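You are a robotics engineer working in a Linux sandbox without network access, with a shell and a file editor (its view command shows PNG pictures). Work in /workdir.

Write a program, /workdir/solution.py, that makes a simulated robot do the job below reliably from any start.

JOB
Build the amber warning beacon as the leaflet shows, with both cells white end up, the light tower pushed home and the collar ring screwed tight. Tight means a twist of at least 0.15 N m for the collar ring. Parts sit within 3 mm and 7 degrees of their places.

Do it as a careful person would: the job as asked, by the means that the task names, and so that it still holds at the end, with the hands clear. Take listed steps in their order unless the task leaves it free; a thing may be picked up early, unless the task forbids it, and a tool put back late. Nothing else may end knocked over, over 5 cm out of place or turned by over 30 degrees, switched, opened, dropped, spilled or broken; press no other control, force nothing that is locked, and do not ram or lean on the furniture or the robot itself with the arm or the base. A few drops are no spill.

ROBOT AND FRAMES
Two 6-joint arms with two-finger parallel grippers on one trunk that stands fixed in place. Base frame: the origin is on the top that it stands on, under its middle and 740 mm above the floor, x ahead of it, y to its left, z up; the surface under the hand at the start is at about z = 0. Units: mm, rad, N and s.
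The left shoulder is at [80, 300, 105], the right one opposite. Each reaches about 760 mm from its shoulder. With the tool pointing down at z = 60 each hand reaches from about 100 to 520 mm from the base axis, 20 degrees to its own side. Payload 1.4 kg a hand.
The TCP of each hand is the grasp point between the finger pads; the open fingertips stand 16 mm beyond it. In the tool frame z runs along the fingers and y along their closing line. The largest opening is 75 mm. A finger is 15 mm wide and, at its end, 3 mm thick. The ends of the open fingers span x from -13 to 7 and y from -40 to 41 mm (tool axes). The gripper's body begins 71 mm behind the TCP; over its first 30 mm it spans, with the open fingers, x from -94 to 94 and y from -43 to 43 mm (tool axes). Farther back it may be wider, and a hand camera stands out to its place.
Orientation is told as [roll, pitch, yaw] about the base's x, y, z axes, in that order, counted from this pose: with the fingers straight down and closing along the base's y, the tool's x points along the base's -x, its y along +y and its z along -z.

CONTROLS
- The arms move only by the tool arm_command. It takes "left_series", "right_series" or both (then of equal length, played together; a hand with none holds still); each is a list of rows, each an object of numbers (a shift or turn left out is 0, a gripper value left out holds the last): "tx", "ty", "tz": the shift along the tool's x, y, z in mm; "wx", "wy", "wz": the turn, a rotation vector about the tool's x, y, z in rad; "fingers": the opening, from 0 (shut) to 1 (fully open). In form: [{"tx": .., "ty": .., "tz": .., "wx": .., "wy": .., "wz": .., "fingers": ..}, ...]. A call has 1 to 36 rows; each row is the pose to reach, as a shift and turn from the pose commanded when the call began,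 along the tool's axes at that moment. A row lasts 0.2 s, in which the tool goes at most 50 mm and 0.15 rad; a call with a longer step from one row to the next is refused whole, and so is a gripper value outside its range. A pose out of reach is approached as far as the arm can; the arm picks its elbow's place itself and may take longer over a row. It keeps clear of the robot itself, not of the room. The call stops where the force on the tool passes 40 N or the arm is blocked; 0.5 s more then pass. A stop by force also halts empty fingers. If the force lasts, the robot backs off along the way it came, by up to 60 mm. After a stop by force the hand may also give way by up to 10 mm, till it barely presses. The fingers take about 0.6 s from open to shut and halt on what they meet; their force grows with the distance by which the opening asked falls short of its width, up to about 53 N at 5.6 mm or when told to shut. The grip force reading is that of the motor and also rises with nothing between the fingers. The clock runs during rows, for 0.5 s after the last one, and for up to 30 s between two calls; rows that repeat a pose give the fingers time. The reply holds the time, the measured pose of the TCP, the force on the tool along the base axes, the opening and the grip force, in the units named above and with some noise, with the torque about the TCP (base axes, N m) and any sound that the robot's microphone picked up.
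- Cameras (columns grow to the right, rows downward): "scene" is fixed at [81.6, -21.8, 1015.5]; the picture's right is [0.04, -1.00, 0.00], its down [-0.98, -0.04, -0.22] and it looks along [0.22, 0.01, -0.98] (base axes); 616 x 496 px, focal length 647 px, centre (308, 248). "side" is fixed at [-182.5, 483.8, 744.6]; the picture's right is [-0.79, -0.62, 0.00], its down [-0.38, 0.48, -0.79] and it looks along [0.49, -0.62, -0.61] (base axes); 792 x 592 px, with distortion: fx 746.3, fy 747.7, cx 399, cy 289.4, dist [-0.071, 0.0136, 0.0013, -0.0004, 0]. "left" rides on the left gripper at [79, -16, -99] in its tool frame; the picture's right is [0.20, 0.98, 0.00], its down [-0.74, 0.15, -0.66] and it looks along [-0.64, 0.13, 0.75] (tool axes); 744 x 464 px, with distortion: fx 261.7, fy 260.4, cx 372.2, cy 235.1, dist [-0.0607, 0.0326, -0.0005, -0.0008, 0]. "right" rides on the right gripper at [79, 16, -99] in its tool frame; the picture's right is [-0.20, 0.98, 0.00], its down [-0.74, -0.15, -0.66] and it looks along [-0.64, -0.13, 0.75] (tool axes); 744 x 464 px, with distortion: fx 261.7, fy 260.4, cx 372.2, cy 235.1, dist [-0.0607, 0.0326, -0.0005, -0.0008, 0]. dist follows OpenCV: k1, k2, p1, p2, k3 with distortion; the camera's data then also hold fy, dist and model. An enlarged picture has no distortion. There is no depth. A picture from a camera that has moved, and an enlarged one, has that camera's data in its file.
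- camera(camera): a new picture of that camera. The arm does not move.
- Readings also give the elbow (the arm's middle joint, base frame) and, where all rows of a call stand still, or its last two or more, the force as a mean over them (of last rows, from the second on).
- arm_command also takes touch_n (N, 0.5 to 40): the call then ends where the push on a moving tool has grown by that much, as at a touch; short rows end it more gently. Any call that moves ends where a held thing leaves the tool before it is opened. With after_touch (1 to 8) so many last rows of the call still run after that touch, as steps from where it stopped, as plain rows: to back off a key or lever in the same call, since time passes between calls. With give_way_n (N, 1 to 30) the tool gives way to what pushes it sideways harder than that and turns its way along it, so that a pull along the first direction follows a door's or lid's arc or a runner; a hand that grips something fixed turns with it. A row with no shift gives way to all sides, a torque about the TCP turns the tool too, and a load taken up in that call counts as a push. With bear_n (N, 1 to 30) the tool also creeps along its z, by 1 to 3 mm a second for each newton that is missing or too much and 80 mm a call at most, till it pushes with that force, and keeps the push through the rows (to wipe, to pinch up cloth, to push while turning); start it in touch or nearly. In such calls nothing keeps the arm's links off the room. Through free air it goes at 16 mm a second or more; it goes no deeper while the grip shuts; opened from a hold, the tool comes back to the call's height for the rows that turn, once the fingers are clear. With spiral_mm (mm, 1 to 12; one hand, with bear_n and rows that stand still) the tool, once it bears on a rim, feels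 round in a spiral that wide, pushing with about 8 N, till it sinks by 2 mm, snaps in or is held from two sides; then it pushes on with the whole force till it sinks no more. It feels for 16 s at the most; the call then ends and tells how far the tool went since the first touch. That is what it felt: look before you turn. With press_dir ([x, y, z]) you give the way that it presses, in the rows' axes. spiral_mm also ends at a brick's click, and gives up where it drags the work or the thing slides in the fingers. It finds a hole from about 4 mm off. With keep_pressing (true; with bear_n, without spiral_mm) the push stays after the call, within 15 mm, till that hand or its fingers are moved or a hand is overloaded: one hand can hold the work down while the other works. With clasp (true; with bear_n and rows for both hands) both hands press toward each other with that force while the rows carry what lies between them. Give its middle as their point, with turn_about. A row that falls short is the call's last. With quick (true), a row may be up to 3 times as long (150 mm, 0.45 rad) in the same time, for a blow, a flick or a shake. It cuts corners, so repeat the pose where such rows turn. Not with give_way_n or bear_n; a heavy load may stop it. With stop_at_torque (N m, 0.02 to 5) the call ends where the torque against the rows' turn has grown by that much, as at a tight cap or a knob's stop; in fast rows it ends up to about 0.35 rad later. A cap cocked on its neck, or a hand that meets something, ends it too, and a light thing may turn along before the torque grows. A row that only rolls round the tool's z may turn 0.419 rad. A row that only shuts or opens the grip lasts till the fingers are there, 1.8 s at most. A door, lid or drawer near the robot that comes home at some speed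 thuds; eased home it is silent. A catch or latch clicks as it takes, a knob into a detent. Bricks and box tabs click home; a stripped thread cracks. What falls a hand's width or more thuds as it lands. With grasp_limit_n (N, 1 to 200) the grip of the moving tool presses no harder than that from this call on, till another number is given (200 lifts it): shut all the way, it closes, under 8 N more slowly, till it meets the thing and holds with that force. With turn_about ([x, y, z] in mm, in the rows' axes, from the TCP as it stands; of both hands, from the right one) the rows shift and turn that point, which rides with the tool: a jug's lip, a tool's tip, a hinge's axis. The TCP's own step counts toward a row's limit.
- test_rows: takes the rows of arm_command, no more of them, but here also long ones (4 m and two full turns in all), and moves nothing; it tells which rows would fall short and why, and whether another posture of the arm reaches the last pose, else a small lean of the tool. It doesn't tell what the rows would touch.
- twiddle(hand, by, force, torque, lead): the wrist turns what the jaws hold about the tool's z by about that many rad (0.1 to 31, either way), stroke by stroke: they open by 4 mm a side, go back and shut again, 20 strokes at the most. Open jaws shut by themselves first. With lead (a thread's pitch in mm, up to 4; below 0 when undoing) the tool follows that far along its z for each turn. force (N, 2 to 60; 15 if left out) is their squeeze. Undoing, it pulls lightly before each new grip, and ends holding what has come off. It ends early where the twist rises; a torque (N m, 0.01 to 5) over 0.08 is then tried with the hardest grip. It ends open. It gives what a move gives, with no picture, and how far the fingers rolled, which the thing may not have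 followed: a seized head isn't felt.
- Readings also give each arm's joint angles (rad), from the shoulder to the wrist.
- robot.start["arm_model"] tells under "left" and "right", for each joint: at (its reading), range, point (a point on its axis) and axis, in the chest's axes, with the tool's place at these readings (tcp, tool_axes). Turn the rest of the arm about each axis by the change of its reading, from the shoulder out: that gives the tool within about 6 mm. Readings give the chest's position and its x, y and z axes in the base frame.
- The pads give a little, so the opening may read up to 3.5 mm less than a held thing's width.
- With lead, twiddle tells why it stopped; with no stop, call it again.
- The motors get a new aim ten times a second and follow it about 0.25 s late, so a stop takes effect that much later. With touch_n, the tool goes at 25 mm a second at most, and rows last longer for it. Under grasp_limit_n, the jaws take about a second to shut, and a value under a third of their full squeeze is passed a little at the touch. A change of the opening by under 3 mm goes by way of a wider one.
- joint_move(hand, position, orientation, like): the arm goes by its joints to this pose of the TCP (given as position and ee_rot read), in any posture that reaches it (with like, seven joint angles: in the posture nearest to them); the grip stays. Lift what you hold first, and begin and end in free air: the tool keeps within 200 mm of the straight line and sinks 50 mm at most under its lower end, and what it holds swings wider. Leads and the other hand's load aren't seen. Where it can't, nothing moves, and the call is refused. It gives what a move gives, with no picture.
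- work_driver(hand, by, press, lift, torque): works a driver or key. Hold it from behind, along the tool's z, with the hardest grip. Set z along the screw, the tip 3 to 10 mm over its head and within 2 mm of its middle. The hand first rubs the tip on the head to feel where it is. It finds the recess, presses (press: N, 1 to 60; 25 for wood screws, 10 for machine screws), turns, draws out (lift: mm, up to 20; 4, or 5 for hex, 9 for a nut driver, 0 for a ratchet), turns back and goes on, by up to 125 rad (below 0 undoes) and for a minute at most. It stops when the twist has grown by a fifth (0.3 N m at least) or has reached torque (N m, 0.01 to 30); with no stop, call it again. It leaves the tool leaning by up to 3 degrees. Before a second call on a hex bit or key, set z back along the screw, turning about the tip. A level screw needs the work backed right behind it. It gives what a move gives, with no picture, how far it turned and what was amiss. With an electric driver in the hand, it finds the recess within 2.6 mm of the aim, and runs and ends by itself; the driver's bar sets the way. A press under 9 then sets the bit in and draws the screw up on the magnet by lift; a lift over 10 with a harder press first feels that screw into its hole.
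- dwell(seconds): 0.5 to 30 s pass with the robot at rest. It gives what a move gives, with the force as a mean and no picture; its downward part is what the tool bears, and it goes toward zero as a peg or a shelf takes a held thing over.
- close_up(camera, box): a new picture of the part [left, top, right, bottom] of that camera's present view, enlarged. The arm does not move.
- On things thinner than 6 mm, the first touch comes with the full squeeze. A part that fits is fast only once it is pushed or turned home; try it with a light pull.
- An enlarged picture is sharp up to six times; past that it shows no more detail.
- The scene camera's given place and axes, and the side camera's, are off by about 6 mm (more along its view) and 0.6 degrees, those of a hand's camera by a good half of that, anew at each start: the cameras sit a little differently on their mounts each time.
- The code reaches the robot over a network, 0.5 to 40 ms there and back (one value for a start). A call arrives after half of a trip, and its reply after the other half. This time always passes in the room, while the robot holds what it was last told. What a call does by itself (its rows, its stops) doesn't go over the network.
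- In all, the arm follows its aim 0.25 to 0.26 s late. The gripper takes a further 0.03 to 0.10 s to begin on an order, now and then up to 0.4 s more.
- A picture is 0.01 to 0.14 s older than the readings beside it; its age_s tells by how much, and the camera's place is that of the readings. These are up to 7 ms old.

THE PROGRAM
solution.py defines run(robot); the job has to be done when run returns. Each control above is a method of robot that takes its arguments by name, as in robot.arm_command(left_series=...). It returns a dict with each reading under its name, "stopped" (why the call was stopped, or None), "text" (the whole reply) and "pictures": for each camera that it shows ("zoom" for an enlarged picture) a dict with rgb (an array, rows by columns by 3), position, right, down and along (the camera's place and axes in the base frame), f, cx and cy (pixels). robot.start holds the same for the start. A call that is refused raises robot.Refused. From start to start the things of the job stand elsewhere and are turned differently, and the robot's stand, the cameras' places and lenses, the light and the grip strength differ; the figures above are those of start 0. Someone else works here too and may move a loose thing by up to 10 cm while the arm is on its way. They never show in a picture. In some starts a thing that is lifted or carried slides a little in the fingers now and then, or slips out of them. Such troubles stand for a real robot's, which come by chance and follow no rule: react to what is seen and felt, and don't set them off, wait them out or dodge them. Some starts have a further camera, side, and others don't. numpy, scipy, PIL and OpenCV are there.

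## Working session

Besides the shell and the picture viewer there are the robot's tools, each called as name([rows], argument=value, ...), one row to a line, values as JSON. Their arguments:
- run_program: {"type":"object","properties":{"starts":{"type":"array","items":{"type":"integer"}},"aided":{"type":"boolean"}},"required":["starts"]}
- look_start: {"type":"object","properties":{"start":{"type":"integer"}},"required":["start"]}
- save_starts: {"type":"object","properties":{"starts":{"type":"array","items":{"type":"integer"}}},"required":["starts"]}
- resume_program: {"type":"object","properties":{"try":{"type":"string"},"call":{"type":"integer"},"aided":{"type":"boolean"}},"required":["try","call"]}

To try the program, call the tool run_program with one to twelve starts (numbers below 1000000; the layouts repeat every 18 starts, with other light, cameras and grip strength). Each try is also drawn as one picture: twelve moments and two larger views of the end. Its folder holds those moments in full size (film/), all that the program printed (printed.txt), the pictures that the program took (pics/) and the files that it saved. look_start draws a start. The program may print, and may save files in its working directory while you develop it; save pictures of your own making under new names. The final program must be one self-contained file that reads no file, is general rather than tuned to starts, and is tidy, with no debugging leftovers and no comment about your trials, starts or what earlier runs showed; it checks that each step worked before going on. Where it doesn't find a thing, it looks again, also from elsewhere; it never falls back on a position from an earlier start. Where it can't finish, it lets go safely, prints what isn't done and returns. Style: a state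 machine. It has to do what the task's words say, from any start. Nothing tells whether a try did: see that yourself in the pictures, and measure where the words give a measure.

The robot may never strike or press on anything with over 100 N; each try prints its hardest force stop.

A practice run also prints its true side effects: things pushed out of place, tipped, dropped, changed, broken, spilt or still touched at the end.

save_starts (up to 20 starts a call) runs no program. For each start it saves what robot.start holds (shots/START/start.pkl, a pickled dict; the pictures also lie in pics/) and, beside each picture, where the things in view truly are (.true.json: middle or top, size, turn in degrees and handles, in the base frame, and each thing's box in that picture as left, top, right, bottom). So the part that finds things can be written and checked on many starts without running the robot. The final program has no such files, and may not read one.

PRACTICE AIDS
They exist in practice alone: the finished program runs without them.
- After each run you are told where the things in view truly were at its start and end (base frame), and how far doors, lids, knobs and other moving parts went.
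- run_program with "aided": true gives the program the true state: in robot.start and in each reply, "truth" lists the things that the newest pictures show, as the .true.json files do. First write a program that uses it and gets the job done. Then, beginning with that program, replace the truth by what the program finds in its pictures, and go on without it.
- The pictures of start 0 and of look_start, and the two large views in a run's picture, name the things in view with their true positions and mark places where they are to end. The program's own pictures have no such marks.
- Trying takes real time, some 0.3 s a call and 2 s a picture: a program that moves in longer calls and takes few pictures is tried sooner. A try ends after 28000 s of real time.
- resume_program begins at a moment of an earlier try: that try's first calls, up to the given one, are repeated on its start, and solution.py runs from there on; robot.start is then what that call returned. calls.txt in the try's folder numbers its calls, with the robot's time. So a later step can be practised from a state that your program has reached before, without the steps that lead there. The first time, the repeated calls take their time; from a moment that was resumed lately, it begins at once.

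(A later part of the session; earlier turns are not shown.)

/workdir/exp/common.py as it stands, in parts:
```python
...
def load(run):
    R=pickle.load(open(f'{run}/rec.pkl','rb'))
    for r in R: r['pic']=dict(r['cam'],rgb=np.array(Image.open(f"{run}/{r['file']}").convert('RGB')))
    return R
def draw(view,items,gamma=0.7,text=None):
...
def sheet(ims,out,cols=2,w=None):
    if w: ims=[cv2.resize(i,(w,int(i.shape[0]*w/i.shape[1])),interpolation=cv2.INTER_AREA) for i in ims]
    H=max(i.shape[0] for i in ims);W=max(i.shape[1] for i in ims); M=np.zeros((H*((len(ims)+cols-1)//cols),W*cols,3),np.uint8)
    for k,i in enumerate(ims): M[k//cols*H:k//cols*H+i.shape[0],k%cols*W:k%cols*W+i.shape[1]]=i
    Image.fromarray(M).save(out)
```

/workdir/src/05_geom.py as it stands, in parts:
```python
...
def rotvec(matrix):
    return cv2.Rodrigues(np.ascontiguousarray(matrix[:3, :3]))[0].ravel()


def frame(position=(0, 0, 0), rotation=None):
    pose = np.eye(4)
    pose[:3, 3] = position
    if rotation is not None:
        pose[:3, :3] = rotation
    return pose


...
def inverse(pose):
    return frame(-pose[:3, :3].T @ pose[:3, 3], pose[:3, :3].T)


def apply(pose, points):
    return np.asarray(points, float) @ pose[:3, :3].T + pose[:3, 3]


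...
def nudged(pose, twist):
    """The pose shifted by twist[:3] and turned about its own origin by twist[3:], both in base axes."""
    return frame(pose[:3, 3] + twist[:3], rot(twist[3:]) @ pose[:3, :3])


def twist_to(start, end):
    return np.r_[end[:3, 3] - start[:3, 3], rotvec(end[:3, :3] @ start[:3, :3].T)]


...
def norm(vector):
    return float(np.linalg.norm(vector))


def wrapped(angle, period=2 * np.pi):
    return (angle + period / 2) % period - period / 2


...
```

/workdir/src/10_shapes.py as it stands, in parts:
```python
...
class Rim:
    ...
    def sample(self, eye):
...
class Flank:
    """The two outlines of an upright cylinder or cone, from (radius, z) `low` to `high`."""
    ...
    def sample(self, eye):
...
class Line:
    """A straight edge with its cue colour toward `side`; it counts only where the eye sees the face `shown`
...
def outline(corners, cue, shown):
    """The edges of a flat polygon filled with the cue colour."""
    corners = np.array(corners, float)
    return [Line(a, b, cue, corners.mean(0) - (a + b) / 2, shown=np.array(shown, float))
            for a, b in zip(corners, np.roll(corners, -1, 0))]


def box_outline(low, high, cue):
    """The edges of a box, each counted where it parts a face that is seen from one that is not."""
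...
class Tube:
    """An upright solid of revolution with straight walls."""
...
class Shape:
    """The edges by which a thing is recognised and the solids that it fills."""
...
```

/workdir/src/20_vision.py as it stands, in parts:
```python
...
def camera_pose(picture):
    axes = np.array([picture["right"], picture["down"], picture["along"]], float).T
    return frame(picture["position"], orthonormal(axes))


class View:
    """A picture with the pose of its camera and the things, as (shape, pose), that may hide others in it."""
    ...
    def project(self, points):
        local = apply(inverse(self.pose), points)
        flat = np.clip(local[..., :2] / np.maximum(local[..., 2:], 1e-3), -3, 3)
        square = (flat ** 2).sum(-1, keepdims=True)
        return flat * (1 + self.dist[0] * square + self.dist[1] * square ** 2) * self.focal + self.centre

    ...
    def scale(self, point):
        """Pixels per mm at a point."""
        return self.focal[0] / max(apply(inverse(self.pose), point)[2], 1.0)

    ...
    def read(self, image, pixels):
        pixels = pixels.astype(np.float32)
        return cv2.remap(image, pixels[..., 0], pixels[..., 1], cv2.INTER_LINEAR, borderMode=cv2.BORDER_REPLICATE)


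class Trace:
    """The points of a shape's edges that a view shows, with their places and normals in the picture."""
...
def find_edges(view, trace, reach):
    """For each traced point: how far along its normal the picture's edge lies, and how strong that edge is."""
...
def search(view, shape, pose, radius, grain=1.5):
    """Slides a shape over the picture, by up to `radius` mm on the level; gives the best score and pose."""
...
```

View /workdir/pics/m1.png

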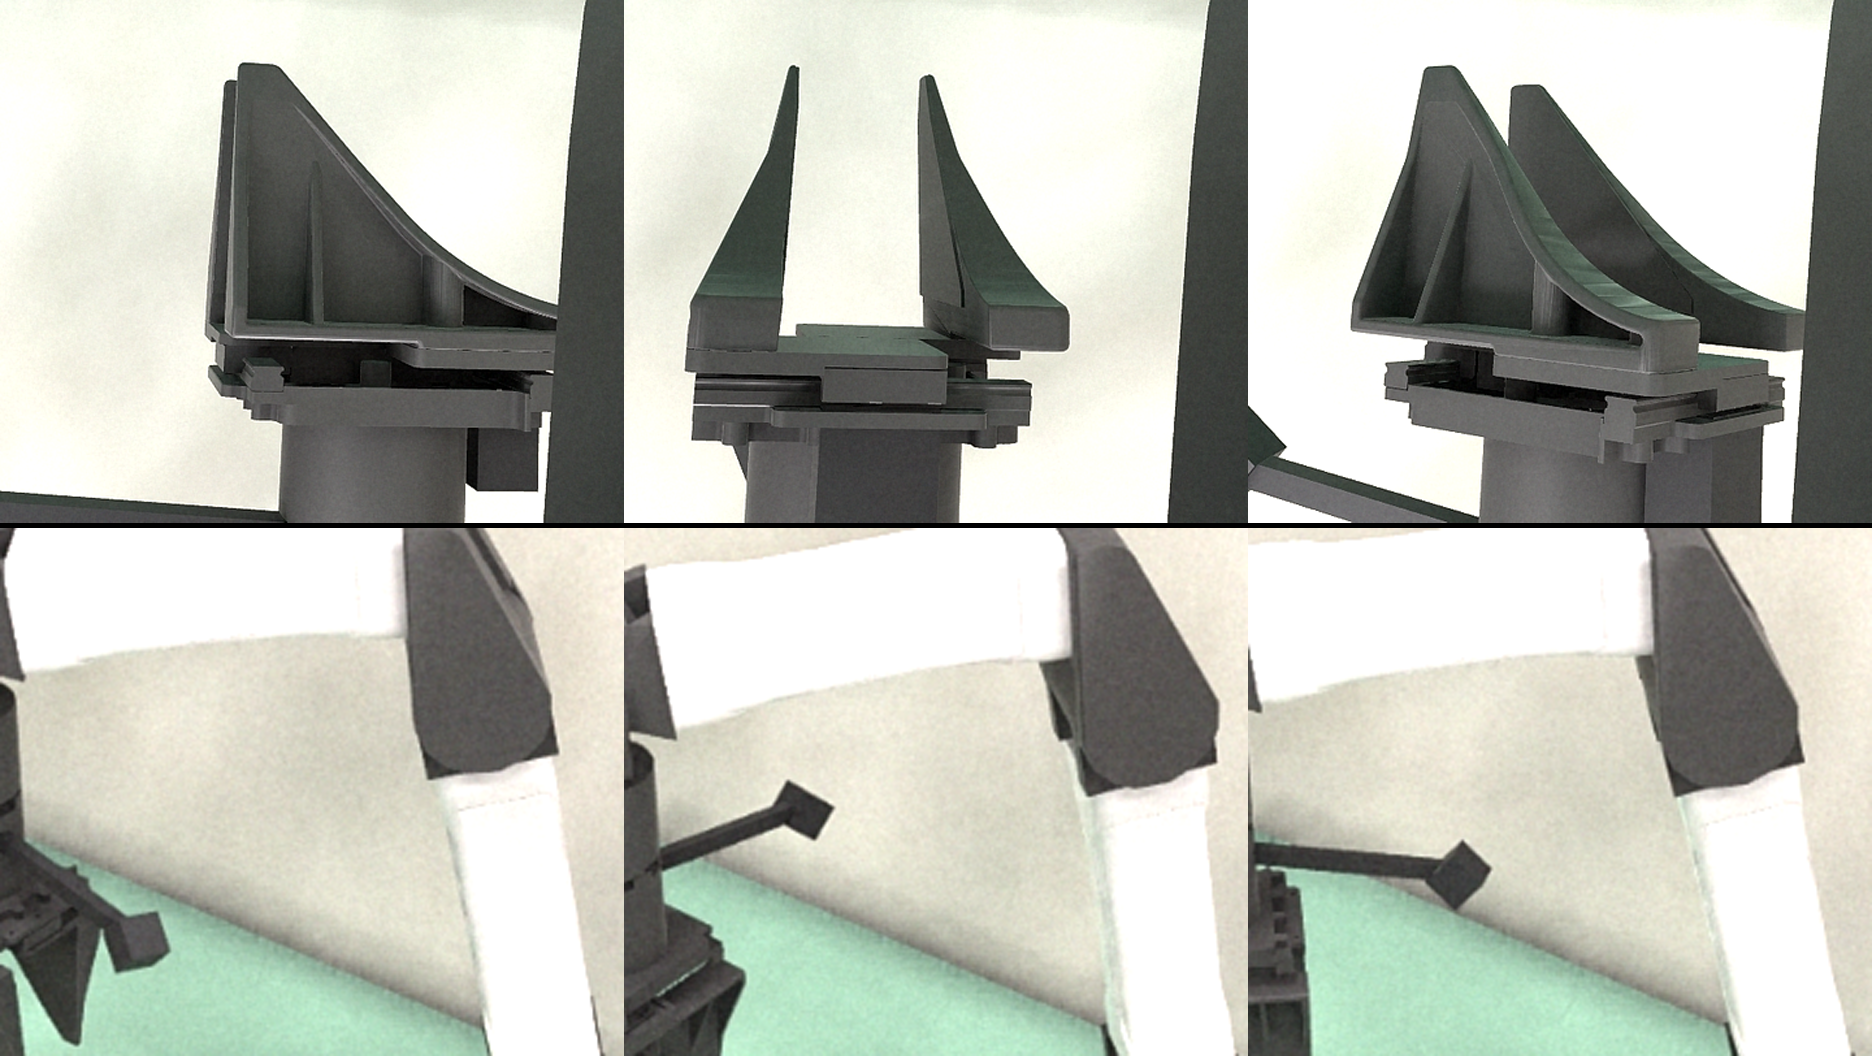

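```bash
cd /workdir && cat > exp/fingers.py <<'E'
exec(open('/workdir/exp/common.py').read())
sys.path.insert(0,'/workdir'); from kin import pose as rpose
from scipy.optimize import least_squares
R=load('/workdir/runs/004_start0')
p0=dict(t0=2.6,tk=6.5,zk=-8,t2=19,xb=-4.5,xs=-28,xf2=7,g=0.)
def mkf(p,w,side=False):
    e=[]
    for k in(-1,1):
        y=lambda t:k*(w/2+t); xf=lambda z:7+(p['xf2']-7)*(16-z)/70
        e+=[Line((7,y(p['t0']),14),(xf(p['zk']),y(p['tk']),p['zk']+1),'dark',(0,-k,0)),
            Line((xf(p['zk']),y(p['tk']+(p['t2']-p['tk'])*2/(p['zk']+45)),p['zk']-2),(xf(-45),y(p['t2']),-45),'dark',(0,-k,0)),
            Line((5.5,y(0),16),(p['xb']+1.5,y(0),16),'dark',(0,0,-1)),
            Line((7,y(.5),16),(7,y(1.5),16),'dark',(0,0,-1)),
            Line((p['xb']-1.5,y(0),16-1.5*30/(p['xb']-p['xs'])),(p['xs'],y(p['g']),-14),'dark',(1,0,-.5))]
    return Shape(e,[Box((0,0,500),(1,1,501))])
X=inverse(rpose(R[1]['read']['right_position'],R[1]['read']['right_ee_rot']))@camera_pose(R[1]['pic']); print(X)
V=[(View(R[i]['pic'],X),w) for i,w in((1,75),(3,40),(0,75),(2,40),(5,15),(7,0),(8,0))]
p=dict(p0); keys=list(p); s,T=search(V[0][0],mkf(p,75),np.eye(4),8,1); print(s,T[:3,3]); print(V[0][0].project([[7,37.5,16],[7,-37.5,16]]))
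for span in(3,2.5,2,1.5,1,.7,.5,.3,.3):
    obs=[]
    for v,w in V:
        sh=mkf(p,w); t=Trace(v,sh,T); ids=np.concatenate([[i%5]*e.count for i,e in enumerate(sh.edges)])[t.chosen]
        g,s=find_edges(v,t,max(2,span*v.scale([0,0,0]))); ok=(s>.3)&((w>30)|np.isin(ids,(0,1,3)))
        obs.append((t.chosen[ok],(t.pixels+g[:,None]*t.normals)[ok],t.normals[ok]))
    cnt=[e.count for e in sh.edges]
    def res(x):
        q=dict(zip(keys,x)); T2=nudged(T,x[-6:]*[1,1,1,.01,.01,.01]); o=[]
        for (v,w),(ch,px,n) in zip(V,obs):
            sh=mkf(q,w)
            for e,c in zip(sh.edges,cnt): e.count=c
            o.append(((v.project(apply(T2,sh.sample(UP)[0][ch]))-px)*n).sum(1))
        return np.concatenate(o+[.2*(x[:-6]-[p0[k] for k in keys]),rotvec(T2)/DEG*4])
    s=least_squares(res,np.r_[[p[k] for k in keys],np.zeros(6)],loss='soft_l1',f_scale=max(.5,span))
    p=dict(zip(keys,s.x)); T=nudged(T,s.x[-6:]*[1,1,1,.01,.01,.01])
print({k:round(float(v),2) for k,v in p.items()},T[:3,3],rotvec(T)/DEG,np.median(abs(s.fun)))
sheet([draw(v,[(mkf(p,w),T)]) for v,w in (V[0],V[1],V[4],V[6])],'/workdir/pics/m1.png')
E
python3 exp/fingers.py
```

```text
[[  -0.2    -0.74   -0.64   79.3 ]
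 [   0.98   -0.15   -0.13   15.4 ]
 [  -0.     -0.66    0.75 -100.14]
 [   0.      0.      0.      1.  ]]
0.6244253516197205 [-1.  1.  0.]
[[575.19  64.76]
 [163.69 137.76]]
{'t0': 2.11, 'tk': 6.09, 'zk': -12.5, 't2': 18.39, 'xb': -6.59, 'xs': -30.89, 'xf2': 11.49, 'g': 0.64} [-1.99  0.59  2.19] [0.55 0.06 0.53] 0.39524922614156177
```

View /workdir/pics/m1.png

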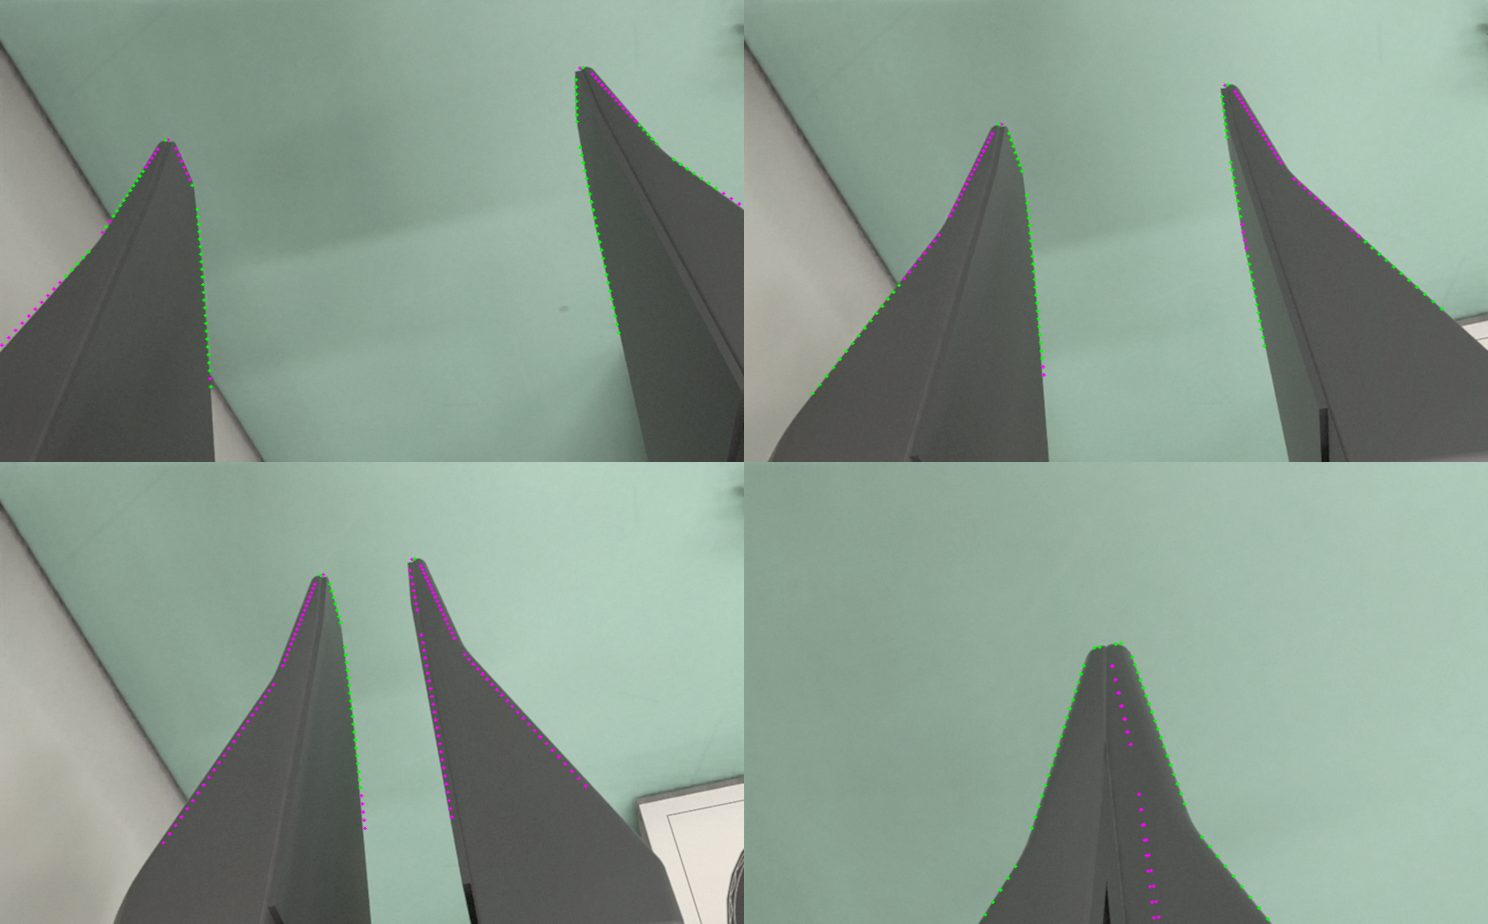

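```bash
cd /workdir && sed -i 's/((1,75),(3,40),(0,75),(2,40),(5,15),(7,0),(8,0))/((1,75),(3,40),(0,75),(2,40),(5,15),(4,15))/; s/(V\[0\],V\[1\],V\[4\],V\[6\])/(V[0],V[1],V[4])/' exp/fingers.py && python3 - <<'E'
s=open('/workdir/exp/fingers.py').read()
s=s.replace("g=0.)","g=0.,g0=0.,zs=0.)").replace("Line((5.5,y(0),16),(p['xb']+1.5,y(0),16)","Line((5.5,y(p['g0']),16+p['zs']),(p['xb']+1.5,y(p['g0']),16+p['zs'])").replace("Line((p['xb']-1.5,y(0),","Line((p['xb']-1.5,y(p['g0']),").replace("Line((7,y(.5),16),(7,y(1.5),16)","Line((7,y(1),16),(7,y(1.8),16)")
open('/workdir/exp/fingers.py','w').write(s)
E
python3 exp/fingers.py | tail -1; python3 - <<'E'
from PIL import Image
im=Image.open('/workdir/pics/m1.png'); im.crop((0,0,1488,462)).save('/workdir/pics/m1.png')
E
```

```text
{'t0': 3.22, 'tk': 7.32, 'zk': -10.5, 't2': 21.61, 'xb': -4.71, 'xs': -31.02, 'xf2': 7.57, 'g': 0.86, 'g0': -0.04, 'zs': -0.29} [-2.62  0.34  2.91] [-0.07 -0.02  0.19] 0.13912174581121778
```

View /workdir/pics/m1.png

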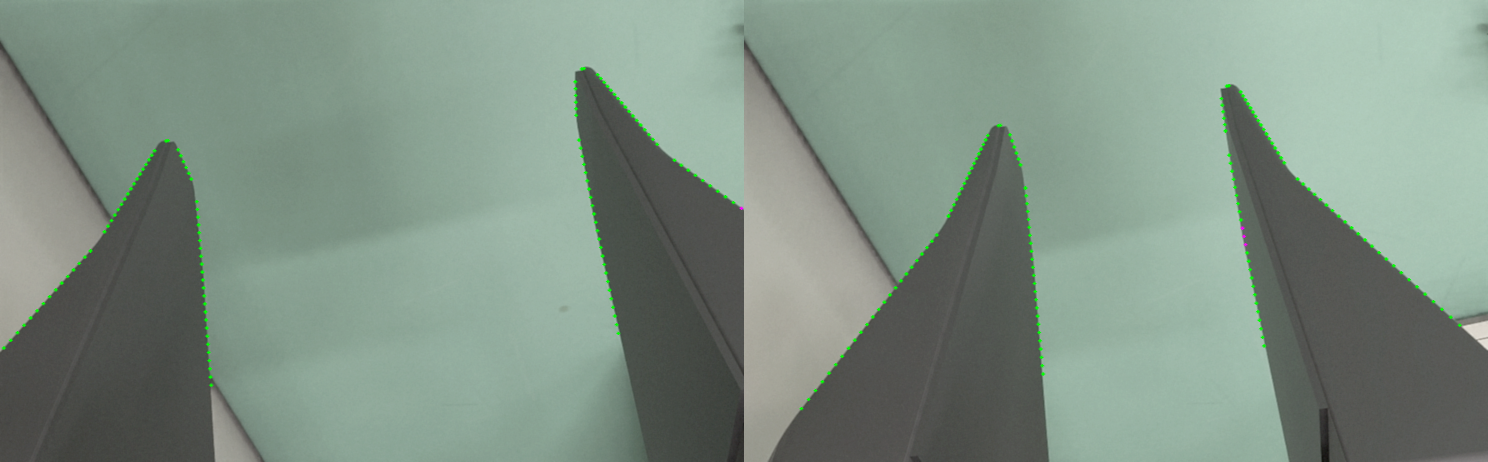

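```bash
cd /workdir
cat > src/12_parts.py <<'E'
# ---------------------------------------------------------------- the parts, each in its own frame (z up, 0 at its foot)

WELL_X, WELL_FLOOR, NECK_TOP = 9.2, 38.0, 53.3
POST_Y, POST_SHOULDER, POST_TIP = 14.4, 65.5, 74.0
SEAL_SEAT, SEAL_HEIGHT = 45.0, 3.0
SOCKET_TOP, TOWER_HALF, TOWER_HEIGHT, BLADE_LENGTH = 11.6, 6.3, 23.6, 8.1


def base_shape():
    edges = [Rim(29.75, 0, "dark", "up", "near"), Rim(29.75, 7.65, "dark", "in", "far"),
             Flank((29.75, 0), (29.75, 7.65), "dark"), Rim(27.2, 7.65, "yellow", "up", "near"),
             Flank((27.3, 15), (27.3, 32), "yellow"), Rim(24.65, 33, "yellow", "out", "near"),
             Flank((24.9, 38), (24.9, 43), "dark"), Rim(24.8, 44, "dark", "in", "far"),
             Rim(20.05, NECK_TOP, "dark", "in", "far"), Rim(20.05, NECK_TOP, "faint", "down", "near")]
    solids = [Tube(29.75, 0, 7.65), Tube(27.2, 0, 32.7), Tube(24.65, 0, 44), Tube(20.05, 0, NECK_TOP - 0.8)]
    for k in (-1, 1):
        well, post = (k * WELL_X, 0), (0, k * POST_Y)
        edges += [Rim(8.5, NECK_TOP, "faint", "in", "near", well), Rim(8.15, NECK_TOP - 0.8, "faint", "in", "far", well),
                  Flank((2.65, NECK_TOP), (2.65, POST_SHOULDER), "faint", post),
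                  Flank((1.66, POST_SHOULDER), (1.66, 70.8), "dark", post),
                  Flank((1.66, 70.8), (0.4, POST_TIP), "dark", post)]
        solids += [Tube(2.65, 0, POST_SHOULDER, at=post), Tube(1.66, 0, 71, at=post), Tube(0.9, 0, POST_TIP, at=post)]
    return Shape(edges, solids)


def cell_shape():
    return Shape([Rim(7.5, 0, "blue", "up", "near"), Flank((7.5, 0), (7.5, 18.1), "blue"),
                  Rim(7.5, 18.1, "blue", "down", "near"), Flank((7.5, 18.1), (7.5, 25.5), "white"),
                  Rim(7.5, 25.5, "white", "in", "far"), Rim(4.2, 25.5, "blue"), Rim(2.9, 26.6, "blue", "out"),
                  Rim(7.5, 0, "blue", "in", "far")],
                 [Tube(7.5, 0, 25.5), Tube(2.9, 0, 26.6)])


def board_shape():
    socket = (-8.48, -6.0, 1.3), (8.48, 6.0, SOCKET_TOP)
    edges = [Rim(18.55, 1.3, "white")] + box_outline(*socket, "dark")
    for y in (-POST_Y, POST_Y):
        edges += [Rim(3.25, 1.3, "yellow", at=(0, y)), Rim(2.3, 1.3, "yellow", "out", at=(0, y))]
    return Shape(edges, [Tube(18.55, 0, 1.3), Box(*socket)])


def tower_shape():
    """The foot of the tower is that of its white body; the blades reach below it."""
    body = (-TOWER_HALF, -TOWER_HALF, 0), (TOWER_HALF, TOWER_HALF, TOWER_HEIGHT)
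    edges = box_outline(*body, "white")
    for quarter, z in itertools.product(range(4), (4.4, 11.8, 19.2)):
        turn = rot(UP * quarter * np.pi / 2)
        lamp = [(TOWER_HALF + 0.35, 2.57 * a, z + 2.57 * b) for a, b in ((-1, -1), (1, -1), (1, 1), (-1, 1))]
        edges += outline(lamp @ turn.T, "yellow", turn[:, 0])
    for x in (-3.35, 3.35):
        edges += [Line((x + k * 1.52, 0, 0), (x + k * 1.52, 0, 2 - BLADE_LENGTH), "yellow", (-k, 0, 0)) for k in (-1, 1)]
        edges += [Line((x - 0.4, 0, -BLADE_LENGTH), (x + 0.4, 0, -BLADE_LENGTH), "yellow", UP)]
    return Shape(edges, [Box(*body)])


def seal_shape():
    return Shape([Rim(24.85, 0, "red", "up", "near"), Rim(24.85, SEAL_HEIGHT, "red", "in", "far"),
                  Rim(20.55, SEAL_HEIGHT, "red", "out", "near"), Rim(20.55, SEAL_HEIGHT, "light", "out", "far")],
                 [Tube(24.85, 0, SEAL_HEIGHT, 20.55)])


def lens_shape():
    return Shape([Rim(24.8, 0, "amber", "up", "near"), Flank((22.2, 14), (21.25, 52), "amber"),
                  Rim(19.8, 58.7, "amber", "in", "far")],
                 [Tube(24.8, 0, 2.5), Tube(21.2, 0, 55), Tube(19.3, 0, 58.2), Tube(12, 0, 62)])


def collar_shape():
    return Shape([Rim(29.45, 0, "dark", "up", "near"), Flank((29.25, 2), (29.25, 17.5), "dark"),
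                  Rim(28.25, 19.5, "dark", "in", "far"), Rim(23.05, 19.5, "dark", "out", "near"),
                  Rim(25.8, 0, "dark", "up", "far")],
                 [Tube(29.2, 0, 17, 26.0), Tube(28.2, 17, 19.5, 23.05)])


SHAPES = {"base": base_shape(), "cell": cell_shape(), "board": board_shape(), "tower": tower_shape(),
          "seal": seal_shape(), "lens": lens_shape(), "collar": collar_shape()}


E
cat > src/30_arm.py <<'E'
# ---------------------------------------------------------------- the arms

TOOL_DOWN = np.diag([-1.0, 1.0, -1.0])
UPPER_ARM, FOREARM, WRIST, HAND = 264.0, np.array([-60.0, 0, 245.0]), 74.0, np.array([44.0, 0, 166.2])
FULL_OPENING, FINGERTIP = 75.0, 16.0
# Along a finger: z, the x of its slanting back edge, and its thickness. Its straight front edge is at x = 7.
FINGER_Z = np.array([-76, -62, -52, -45, -33, -10, 16.0])
FINGER_BACK = np.array([-96, -94, -64, -56, -45, -27.5, -4.7])
FINGER_THICKNESS = np.array([27, 27, 24.5, 21.6, 16.7, 7.3, 2.9])
# How far an arm may be off: six joint zeros, a shift and turn of its foot, a shift and turn of its tool.
ARM_ERRORS = np.r_[[3 * DEG] * 6, [15.0] * 3, [1.2 * DEG] * 3, [1.5] * 3, [0.4 * DEG] * 3]


class Fingers:
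    """Both fingers at one opening, as a solid in the tool frame, grown by `margin`."""

    def __init__(self, opening, margin):
        self.opening, self.margin = opening, margin

    def distance(self, points):
        x, y, z = points[..., 0], np.abs(points[..., 1]) - self.opening / 2, points[..., 2]
        return np.max([x - 7, np.interp(z, FINGER_Z, FINGER_BACK) - x, -y, y - np.interp(z, FINGER_Z, FINGER_THICKNESS),
                       z - FINGERTIP], 0) - self.margin


def finger_shape(opening):
    edges = []
    for k in (-1, 1):
        def at(x, y, z):
            return x, k * (opening / 2 + y), z
        edges += [Line(at(7, 3.22, 14), at(7.2, 7.32, -9.5), "dark", (0, -k, 0)),
                  Line(at(7.2, 8.15, -12.5), at(7.5, 21.6, -45), "dark", (0, -k, 0)),
                  Line(at(5.5, 0, 15.7), at(-3.2, 0, 15.7), "dark", -UP), Line(at(7, 1, 16), at(7, 1.8, 16), "dark", -UP),
                  Line(at(-6.2, 0, 14.3), at(-31, 0.86, -14), "dark", (1, 0, -0.5))]
    return Shape(edges, [Fingers(opening, -1.5)])


def hand_spheres(opening, side):
    """The gripper and its camera as rows of x, y, z and radius in the tool frame."""
    rows = []
    for z, k in itertools.product((16, 13, 10, 6, 2, -3, -10, -18, -26, -35, -45, -54, -62), (-1, 1)):
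        back, thickness = np.interp(z, FINGER_Z, FINGER_BACK), np.interp(z, FINGER_Z, FINGER_THICKNESS)
        for x in np.linspace(back, 7, 2 + int((7 - back) / (3.0 if z > 0 else 9.0))):
            rows += [(x, k * (opening / 2 + y), z, 0) for y in (0, thickness)]
    wide = max(opening / 2 + 13, 30)
    rows += [(x, y, -85, 15) for x in np.linspace(-83, 0, 5) for y in np.linspace(-wide, wide, 5)]
    rows += [(-50, 0, -120, 44), (-44, 0, -160, 38), (87, 17 if side == "right" else -17, -108, 21)]
    rows += [(x, 0, -122, 16) for x in (5, 30, 55)]
    return np.array(rows, float)


def cross_matrix(v):
    return np.array([[0, -v[2], v[1]], [v[2], 0, -v[0]], [-v[1], v[0], 0]])


class Arm:
    """One arm. Joint angles are as read; poses are true ones, as far as `errors` is calibrated."""

    def __init__(self, link, side):
        self.link, self.side = link, side
        start = link.reply
        model = start["arm_model"][side]
        self.foot = np.array(start["chest position"]) + [*model["point"][0][:2], 0]
        self.limits = np.array(model["range"])[[0, 1, 3, 4, 5, 6]]
        self.limits[4] -= np.pi / 2
        if side == "left":
            self.limits[0] = -self.limits[0, ::-1]
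        self.errors = np.zeros(18)
        self.aim = self.reading
        self.home = self.joints
        self.picture = start["pictures"][side]
        self.mount = inverse(self.reading) @ camera_pose(self.picture)
        self.held = None

    @property
    def reading(self):
        roll, pitch, yaw = self.link.reply[self.side + "_ee_rot"]
        turn = rot([0, 0, yaw]) @ rot([0, pitch, 0]) @ rot([roll, 0, 0])
        return frame(self.link.reply[self.side + "_position"], turn @ TOOL_DOWN)

    @property
    def joints(self):
        return self.solve(self.reading, strict=False)

    @property
    def opening(self):
        return self.link.reply[self.side + "_width"]

    @property
    def pose(self):
        return self.pose_at(self.joints)

    def chain(self, q):
        """The ideal arm: its tool pose, and each joint's axis and a point on it."""
        x, y = np.eye(3)[:2]
        base = rot(UP * q[0])
        upper, fore, wrist = (base @ rot(y * angle) for angle in np.cumsum(q[1:4]))
        tool = wrist @ rot(x * q[4]) @ rot(UP * q[5])
        points = np.cumsum([self.foot, 20 * base[:, 0], UPPER_ARM * upper[:, 2], fore @ FOREARM, WRIST * wrist[:, 2],
                            0 * UP], 0)
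        axes = np.array([UP, base[:, 1], base[:, 1], base[:, 1], wrist[:, 0], tool[:, 2]])
        return frame(points[5] + tool @ HAND, tool), axes, points

    def solve(self, pose, strict=True):
        """The ideal arm's joints for a tool pose; None where it is out of reach, if strict."""
        wrist = pose[:3, 3] - pose[:3, :3] @ HAND - self.foot
        swing = np.arctan2(wrist[1], wrist[0])
        local = rot(-UP * swing) @ pose[:3, :3]
        pitch = np.arctan2(local[0, 2], local[2, 2])
        out, high = np.hypot(*wrist[:2]) - 20 - WRIST * np.sin(pitch), wrist[2] - WRIST * np.cos(pitch)
        fore = norm(FOREARM)
        cosine = (out ** 2 + high ** 2 - UPPER_ARM ** 2 - fore ** 2) / (2 * UPPER_ARM * fore)
        if strict and abs(cosine) > 0.93:
            return None
        bend = np.arccos(np.clip(cosine, -1, 1))
        shoulder = np.arctan2(out, high) - np.arctan2(fore * np.sin(bend), UPPER_ARM + fore * np.cos(bend))
        elbow = bend - np.arctan2(FOREARM[0], FOREARM[2])
        return np.array([swing, shoulder, elbow, wrapped(pitch - shoulder - elbow),
                         np.arcsin(np.clip(-local[1, 2], -1, 1)), np.arctan2(local[1, 0], local[1, 1])])

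    def corrections(self):
        foot = nudged(frame(self.foot), self.errors[6:12]) @ frame(-self.foot)
        return foot, nudged(np.eye(4), self.errors[12:])

    def pose_at(self, q):
        foot, tool = self.corrections()
        return foot @ self.chain(q + self.errors[:6])[0] @ tool

    def joints_for(self, pose, margin=0.0):
        """The readings at which the tool truly has this pose, or None where that is beyond the arm."""
        foot, tool = self.corrections()
        true = self.solve(inverse(foot) @ pose @ inverse(tool))
        if true is None:
            return None
        q = true - self.errors[:6]
        return q if min(self.slack(q), self.slack(true)) >= margin else None

    def slack(self, q):
        return min((q - self.limits[:, 0]).min(), (self.limits[:, 1] - q).min())

    def error_jacobian(self, q, point):
        """How a point that rides with the tool is shifted and turned by each of the arm's errors."""
        pose, axes, points = self.chain(q + self.errors[:6])
        blocks = [np.vstack([np.cross(axes, point - points).T, axes.T])]
        for turn, origin in ((np.eye(3), self.foot), (pose[:3, :3], pose[:3, 3])):
            blocks.append(np.block([[turn, -cross_matrix(point - origin) @ turn], [np.zeros((3, 3)), turn]]))
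        return np.hstack(blocks)

    def link_spheres(self, q):
        _, axes, points = self.chain(q + self.errors[:6])
        points = apply(self.corrections()[0], points)
        centres = [*np.linspace(points[1], points[2], 6)[1:], *np.linspace(points[2], points[3], 6)[1:],
                   (points[3] + points[4]) / 2 - 40 * axes[4], points[4] - 40 * axes[4]]
        return np.c_[centres, np.full(len(centres), 42.0)]

    def play(self, path, fingers=None, adapt=True, **options):
        """Runs through these joint angles, a row each, and tells why the call stopped, if it did. With `adapt`,
        most of what the arm falls short by is made up for in the next call."""
        back, rows = inverse(self.aim), []
        for q in path:
            goal = self.chain(q)[0]
            step = back @ goal
            rows.append(dict(zip(("tx", "ty", "tz", "wx", "wy", "wz"), map(float, (*step[:3, 3], *rotvec(step))))))
            if fingers is not None:
                rows[-1]["fingers"] = float(np.clip(fingers / FULL_OPENING, 0, 1))
        stopped = self.link.call("arm_command", **{self.side + "_series": rows}, **options)["stopped"]
        self.aim = self.reading if stopped else nudged(goal, twist_to(goal, self.reading) * adapt * 0.6)
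        return stopped

    def stay(self, rows=1, fingers=None, **options):
        return self.play([self.solve(self.aim, strict=False)] * rows, fingers, adapt=False, **options)


class Link:
    """The way to the robot; keeps the newest readings."""

    def __init__(self, robot):
        self.robot, self.reply = robot, robot.start

    def call(self, control, **arguments):
        reply = getattr(self.robot, control)(**arguments)
        self.reply = {**self.reply, **reply}
        return reply

    def close_up(self, camera, box):
        return self.robot.close_up(camera=camera, box=[int(edge) for edge in box])["pictures"]["zoom"]

    def camera(self, camera):
        return self.robot.camera(camera=camera)["pictures"][camera]


E
cat > src/35_calib.py <<'E'
# ---------------------------------------------------------------- calibration

POSE_NOISE = np.r_[[0.45] * 3, [0.15 * DEG] * 3]
UNKNOWN = np.r_[[40.0] * 3, [0.5] * 3]


class Landmark:
    """A thing for as long as it stays put: its best pose, and the first guess with its deviations."""

    def __init__(self, pose, spread):
        self.pose, self.guess, self.spread = pose, pose, np.asarray(spread, float)


class Calibration:
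    """Finds the errors of both arms and the poses of landmarks from all that the hand cameras have seen."""

    def __init__(self, arms):
        self.arms, self.sightings, self.landmarks = arms, [], []
        self.covariance = None
        self.solve()

    def add(self, arm, landmark, result):
        if landmark not in self.landmarks:
            self.landmarks.append(landmark)
        pose = arm.pose
        lever = np.eye(6)
        lever[:3, 3:] = -cross_matrix(result.pose[:3, 3] - pose[:3, 3])
        noise = 4 * np.linalg.inv(result.information + np.diag(UNKNOWN ** -2.0)) + (lever * POSE_NOISE ** 2) @ lever.T
        self.sightings.append((arm, arm.joints, inverse(pose) @ result.pose, np.linalg.inv(noise), landmark))
        self.solve()

    def columns(self, item):
        if item in self.arms:
            return 18 * self.arms.index(item) + np.arange(18)
        return 18 * len(self.arms) + 6 * self.landmarks.index(item) + np.arange(6)

    def solve(self):
        for turn in range(4):
            size = 18 * len(self.arms) + 6 * len(self.landmarks)
            normal, gradient = np.zeros((size, size)), np.zeros(size)

            def weigh(columns, jacobian, residual, weight):
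                normal[np.ix_(columns, columns)] += jacobian.T @ weight @ jacobian
                gradient[columns] += jacobian.T @ weight @ residual

            for arm in self.arms:
                weigh(self.columns(arm), np.eye(18), arm.errors, np.diag(ARM_ERRORS ** -2.0))
                tip = arm.pose_at(arm.home)[:3, 3]
                weigh(self.columns(arm), arm.error_jacobian(arm.home, tip)[:3], tip - arm.chain(arm.home)[0][:3, 3],
                      np.eye(3) / 7.0 ** 2)
            for mark in self.landmarks:
                weigh(self.columns(mark), np.eye(6), twist_to(mark.guess, mark.pose), np.diag(mark.spread ** -2.0))
            for index, (arm, q, seen, weight, mark) in enumerate(self.sightings):
                pose = arm.pose_at(q) @ seen
                residual = twist_to(mark.pose, pose)
                fresh = turn < 2 and index == len(self.sightings) - 1
                trust = 1.0 if fresh else 1 / (1 + residual @ weight @ residual / 16)
                weigh(np.r_[self.columns(arm), self.columns(mark)],
                      np.hstack([arm.error_jacobian(q, pose[:3, 3]), -np.eye(6)]), residual, trust * weight)
            self.covariance = np.linalg.inv(normal)
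            step = -self.covariance @ gradient
            for arm in self.arms:
                arm.errors = arm.errors + step[self.columns(arm)]
            for mark in self.landmarks:
                mark.pose = nudged(mark.pose, step[self.columns(mark)])

    def doubt(self, arm, landmark):
        """The covariance of a landmark's pose as this arm's camera will see it now."""
        jacobian, columns = arm.error_jacobian(arm.joints, landmark.pose[:3, 3]), self.columns(arm)
        own = np.diag(POSE_NOISE ** 2)
        if landmark in self.landmarks:
            jacobian, columns = np.hstack([jacobian, -np.eye(6)]), np.r_[columns, self.columns(landmark)]
        else:
            own = own + np.diag(landmark.spread ** 2)
        return jacobian @ self.covariance[np.ix_(columns, columns)] @ jacobian.T + own


E
cat > exp/t_fingers.py <<'E'
exec(open('/workdir/exp/common.py').read())
class Rb: pass
out=[]
for s in range(18):
    rb=Rb(); rb.start=pickle.load(open(f'/workdir/shots/{s}/start.pkl','rb')); L=Link(rb)
    for h in('left','right'):
        a=Arm(L,h); v=View(a.picture,a.mount); sh=finger_shape(75)
        sc,T=search(v,sh,np.eye(4),9,1); f=fit(v,sh,T,[5,5,5,.006,.006,.006],3); f=fit(v,sh,f.pose,[5,5,5,.006,.006,.006],1.5)
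        out.append(np.r_[a.mount[:3,3],f.pose[:3,3],(inverse(f.pose)@a.mount)[:3,3],f.quality])
        if s<2: print(h,a.joints,rb.start[h+'_joint angles'],twist_to(a.reading,a.chain(a.joints)[0]))
out=np.array(out)
for k in(0,1): print(out[k::2].mean(0),out[k::2].std(0),out[k::2,-1].min())
for s in (1,2,14):
  for t in json.load(open(f'/workdir/shots/{s}/pics/000_scene.true.json'))['things']+json.load(open(f'/workdir/shots/{s}/pics/000_side.true.json'))['things']:
    if t['name'] in('leaflet',) or (t['name']=='parts holder' and t['centre'][2]==15): print(s,t)
E
python3 exp/t_fingers.py
```

```text
left [-0.01  0.45  1.34  1.38  0.   -0.01] [0.007, 0.449, 0.0, 1.342, 1.375, 1.567, 0.007] [-0.  0.  0.  0.  0.  0.]
right [ 0.01  0.46  1.29  1.42 -0.01 -0.  ] [0.007, 0.466, 0.0, 1.286, 1.421, 1.564, -0.005] [-0.  0. -0.  0.  0.  0.]
left [-0.01  0.45  1.34  1.37  0.01 -0.01] [0.007, 0.45, 0.0, 1.34, 1.372, 1.566, 0.007] [ 0.  0. -0.  0.  0.  0.]
right [ 0.01  0.46  1.29  1.42 -0.01  0.01] [0.007, 0.464, 0.0, 1.286, 1.422, 1.566, 0.007] [-0.  0. -0.  0.  0.  0.]
[ 78.87 -16.4  -99.88  -1.13  -0.98  -0.77  80.11 -15.3  -99.04   0.99] [0.94 0.62 0.45 4.17 2.82 3.17 3.65 2.49 3.09 0.02] 0.9246575342465754
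[  79.04   16.3  -100.04   -0.22   -0.7    -2.33   79.34   16.97  -97.65    0.93] [0.86 0.92 0.16 2.29 2.25 2.5  2.   2.11 2.49 0.07] 0.7397260273972602
1 {'name': 'leaflet', 'centre': [517.0, 405.0, 133.0], 'size': [420.0, 193.0, 265.0], 'yaw': -90.0, 'tilt': 0, 'foot_top_z': [0.0, 265.0], 'box': [0, 3, 227, 155]}
1 {'name': 'leaflet', 'centre': [525.0, -171.0, 133.0], 'size': [420.0, 193.0, 265.0], 'yaw': -91.0, 'tilt': 0, 'foot_top_z': [0.0, 265.0], 'box': [295, 3, 547, 161]}
1 {'name': 'leaflet', 'centre': [517.0, 405.0, 133.0], 'size': [420.0, 193.0, 265.0], 'yaw': -90.0, 'tilt': 0, 'foot_top_z': [0.0, 265.0], 'box': [-16, 298, 175, 599]}
1 {'name': 'leaflet', 'centre': [525.0, -171.0, 133.0], 'size': [420.0, 193.0, 265.0], 'yaw': -91.0, 'tilt': 0, 'foot_top_z': [0.0, 265.0], 'box': [135, 118, 384, 358]}
2 {'name': 'parts holder', 'centre': [334.0, -228.0, 15.0], 'size': [76.0, 148.0, 29.0], 'yaw': -95.0, 'tilt': 0, 'foot_top_z': [0.0, 29.0], 'box': [151, 302, 249, 363]}
2 {'name': 'leaflet', 'centre': [539.0, -443.0, 133.0], 'size': [420.0, 193.0, 265.0], 'yaw': -94.0, 'tilt': 0, 'foot_top_z': [0.0, 265.0], 'box': [0, 18, 197, 324]}
2 {'name': 'leaflet', 'centre': [617.0, 205.0, 133.0], 'size': [420.0, 193.0, 265.0], 'yaw': -90.0, 'tilt': 0, 'foot_top_z': [0.0, 265.0], 'box': [0, 434, 52, 496]}
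2 {'name': 'parts holder', 'centre': [334.0, -228.0, 15.0], 'size': [76.0, 148.0, 29.0], 'yaw': -95.0, 'tilt': 0, 'foot_top_z': [0.0, 29.0], 'box': [362, 289, 410, 321]}
2 {'name': 'leaflet', 'centre': [539.0, -443.0, 133.0], 'size': [420.0, 193.0, 265.0], 'yaw': -94.0, 'tilt': 0, 'foot_top_z': [0.0, 265.0], 'box': [319, 168, 434, 292]}
2 {'name': 'leaflet', 'centre': [617.0, 205.0, 133.0], 'size': [420.0, 193.0, 265.0], 'yaw': -90.0, 'tilt': 0, 'foot_top_z': [0.0, 265.0], 'box': [145, 230, 290, 384]}
14 {'name': 'leaflet', 'centre': [528.0, -152.0, 133.0], 'size': [420.0, 193.0, 265.0], 'yaw': -90.0, 'tilt': 0, 'foot_top_z': [0.0, 265.0], 'box': [15, 0, 322, 270]}
14 {'name': 'leaflet', 'centre': [528.0, -152.0, 133.0], 'size': [420.0, 193.0, 265.0], 'yaw': -90.0, 'tilt': 0, 'foot_top_z': [0.0, 265.0], 'box': [187, 121, 449, 354]}
```

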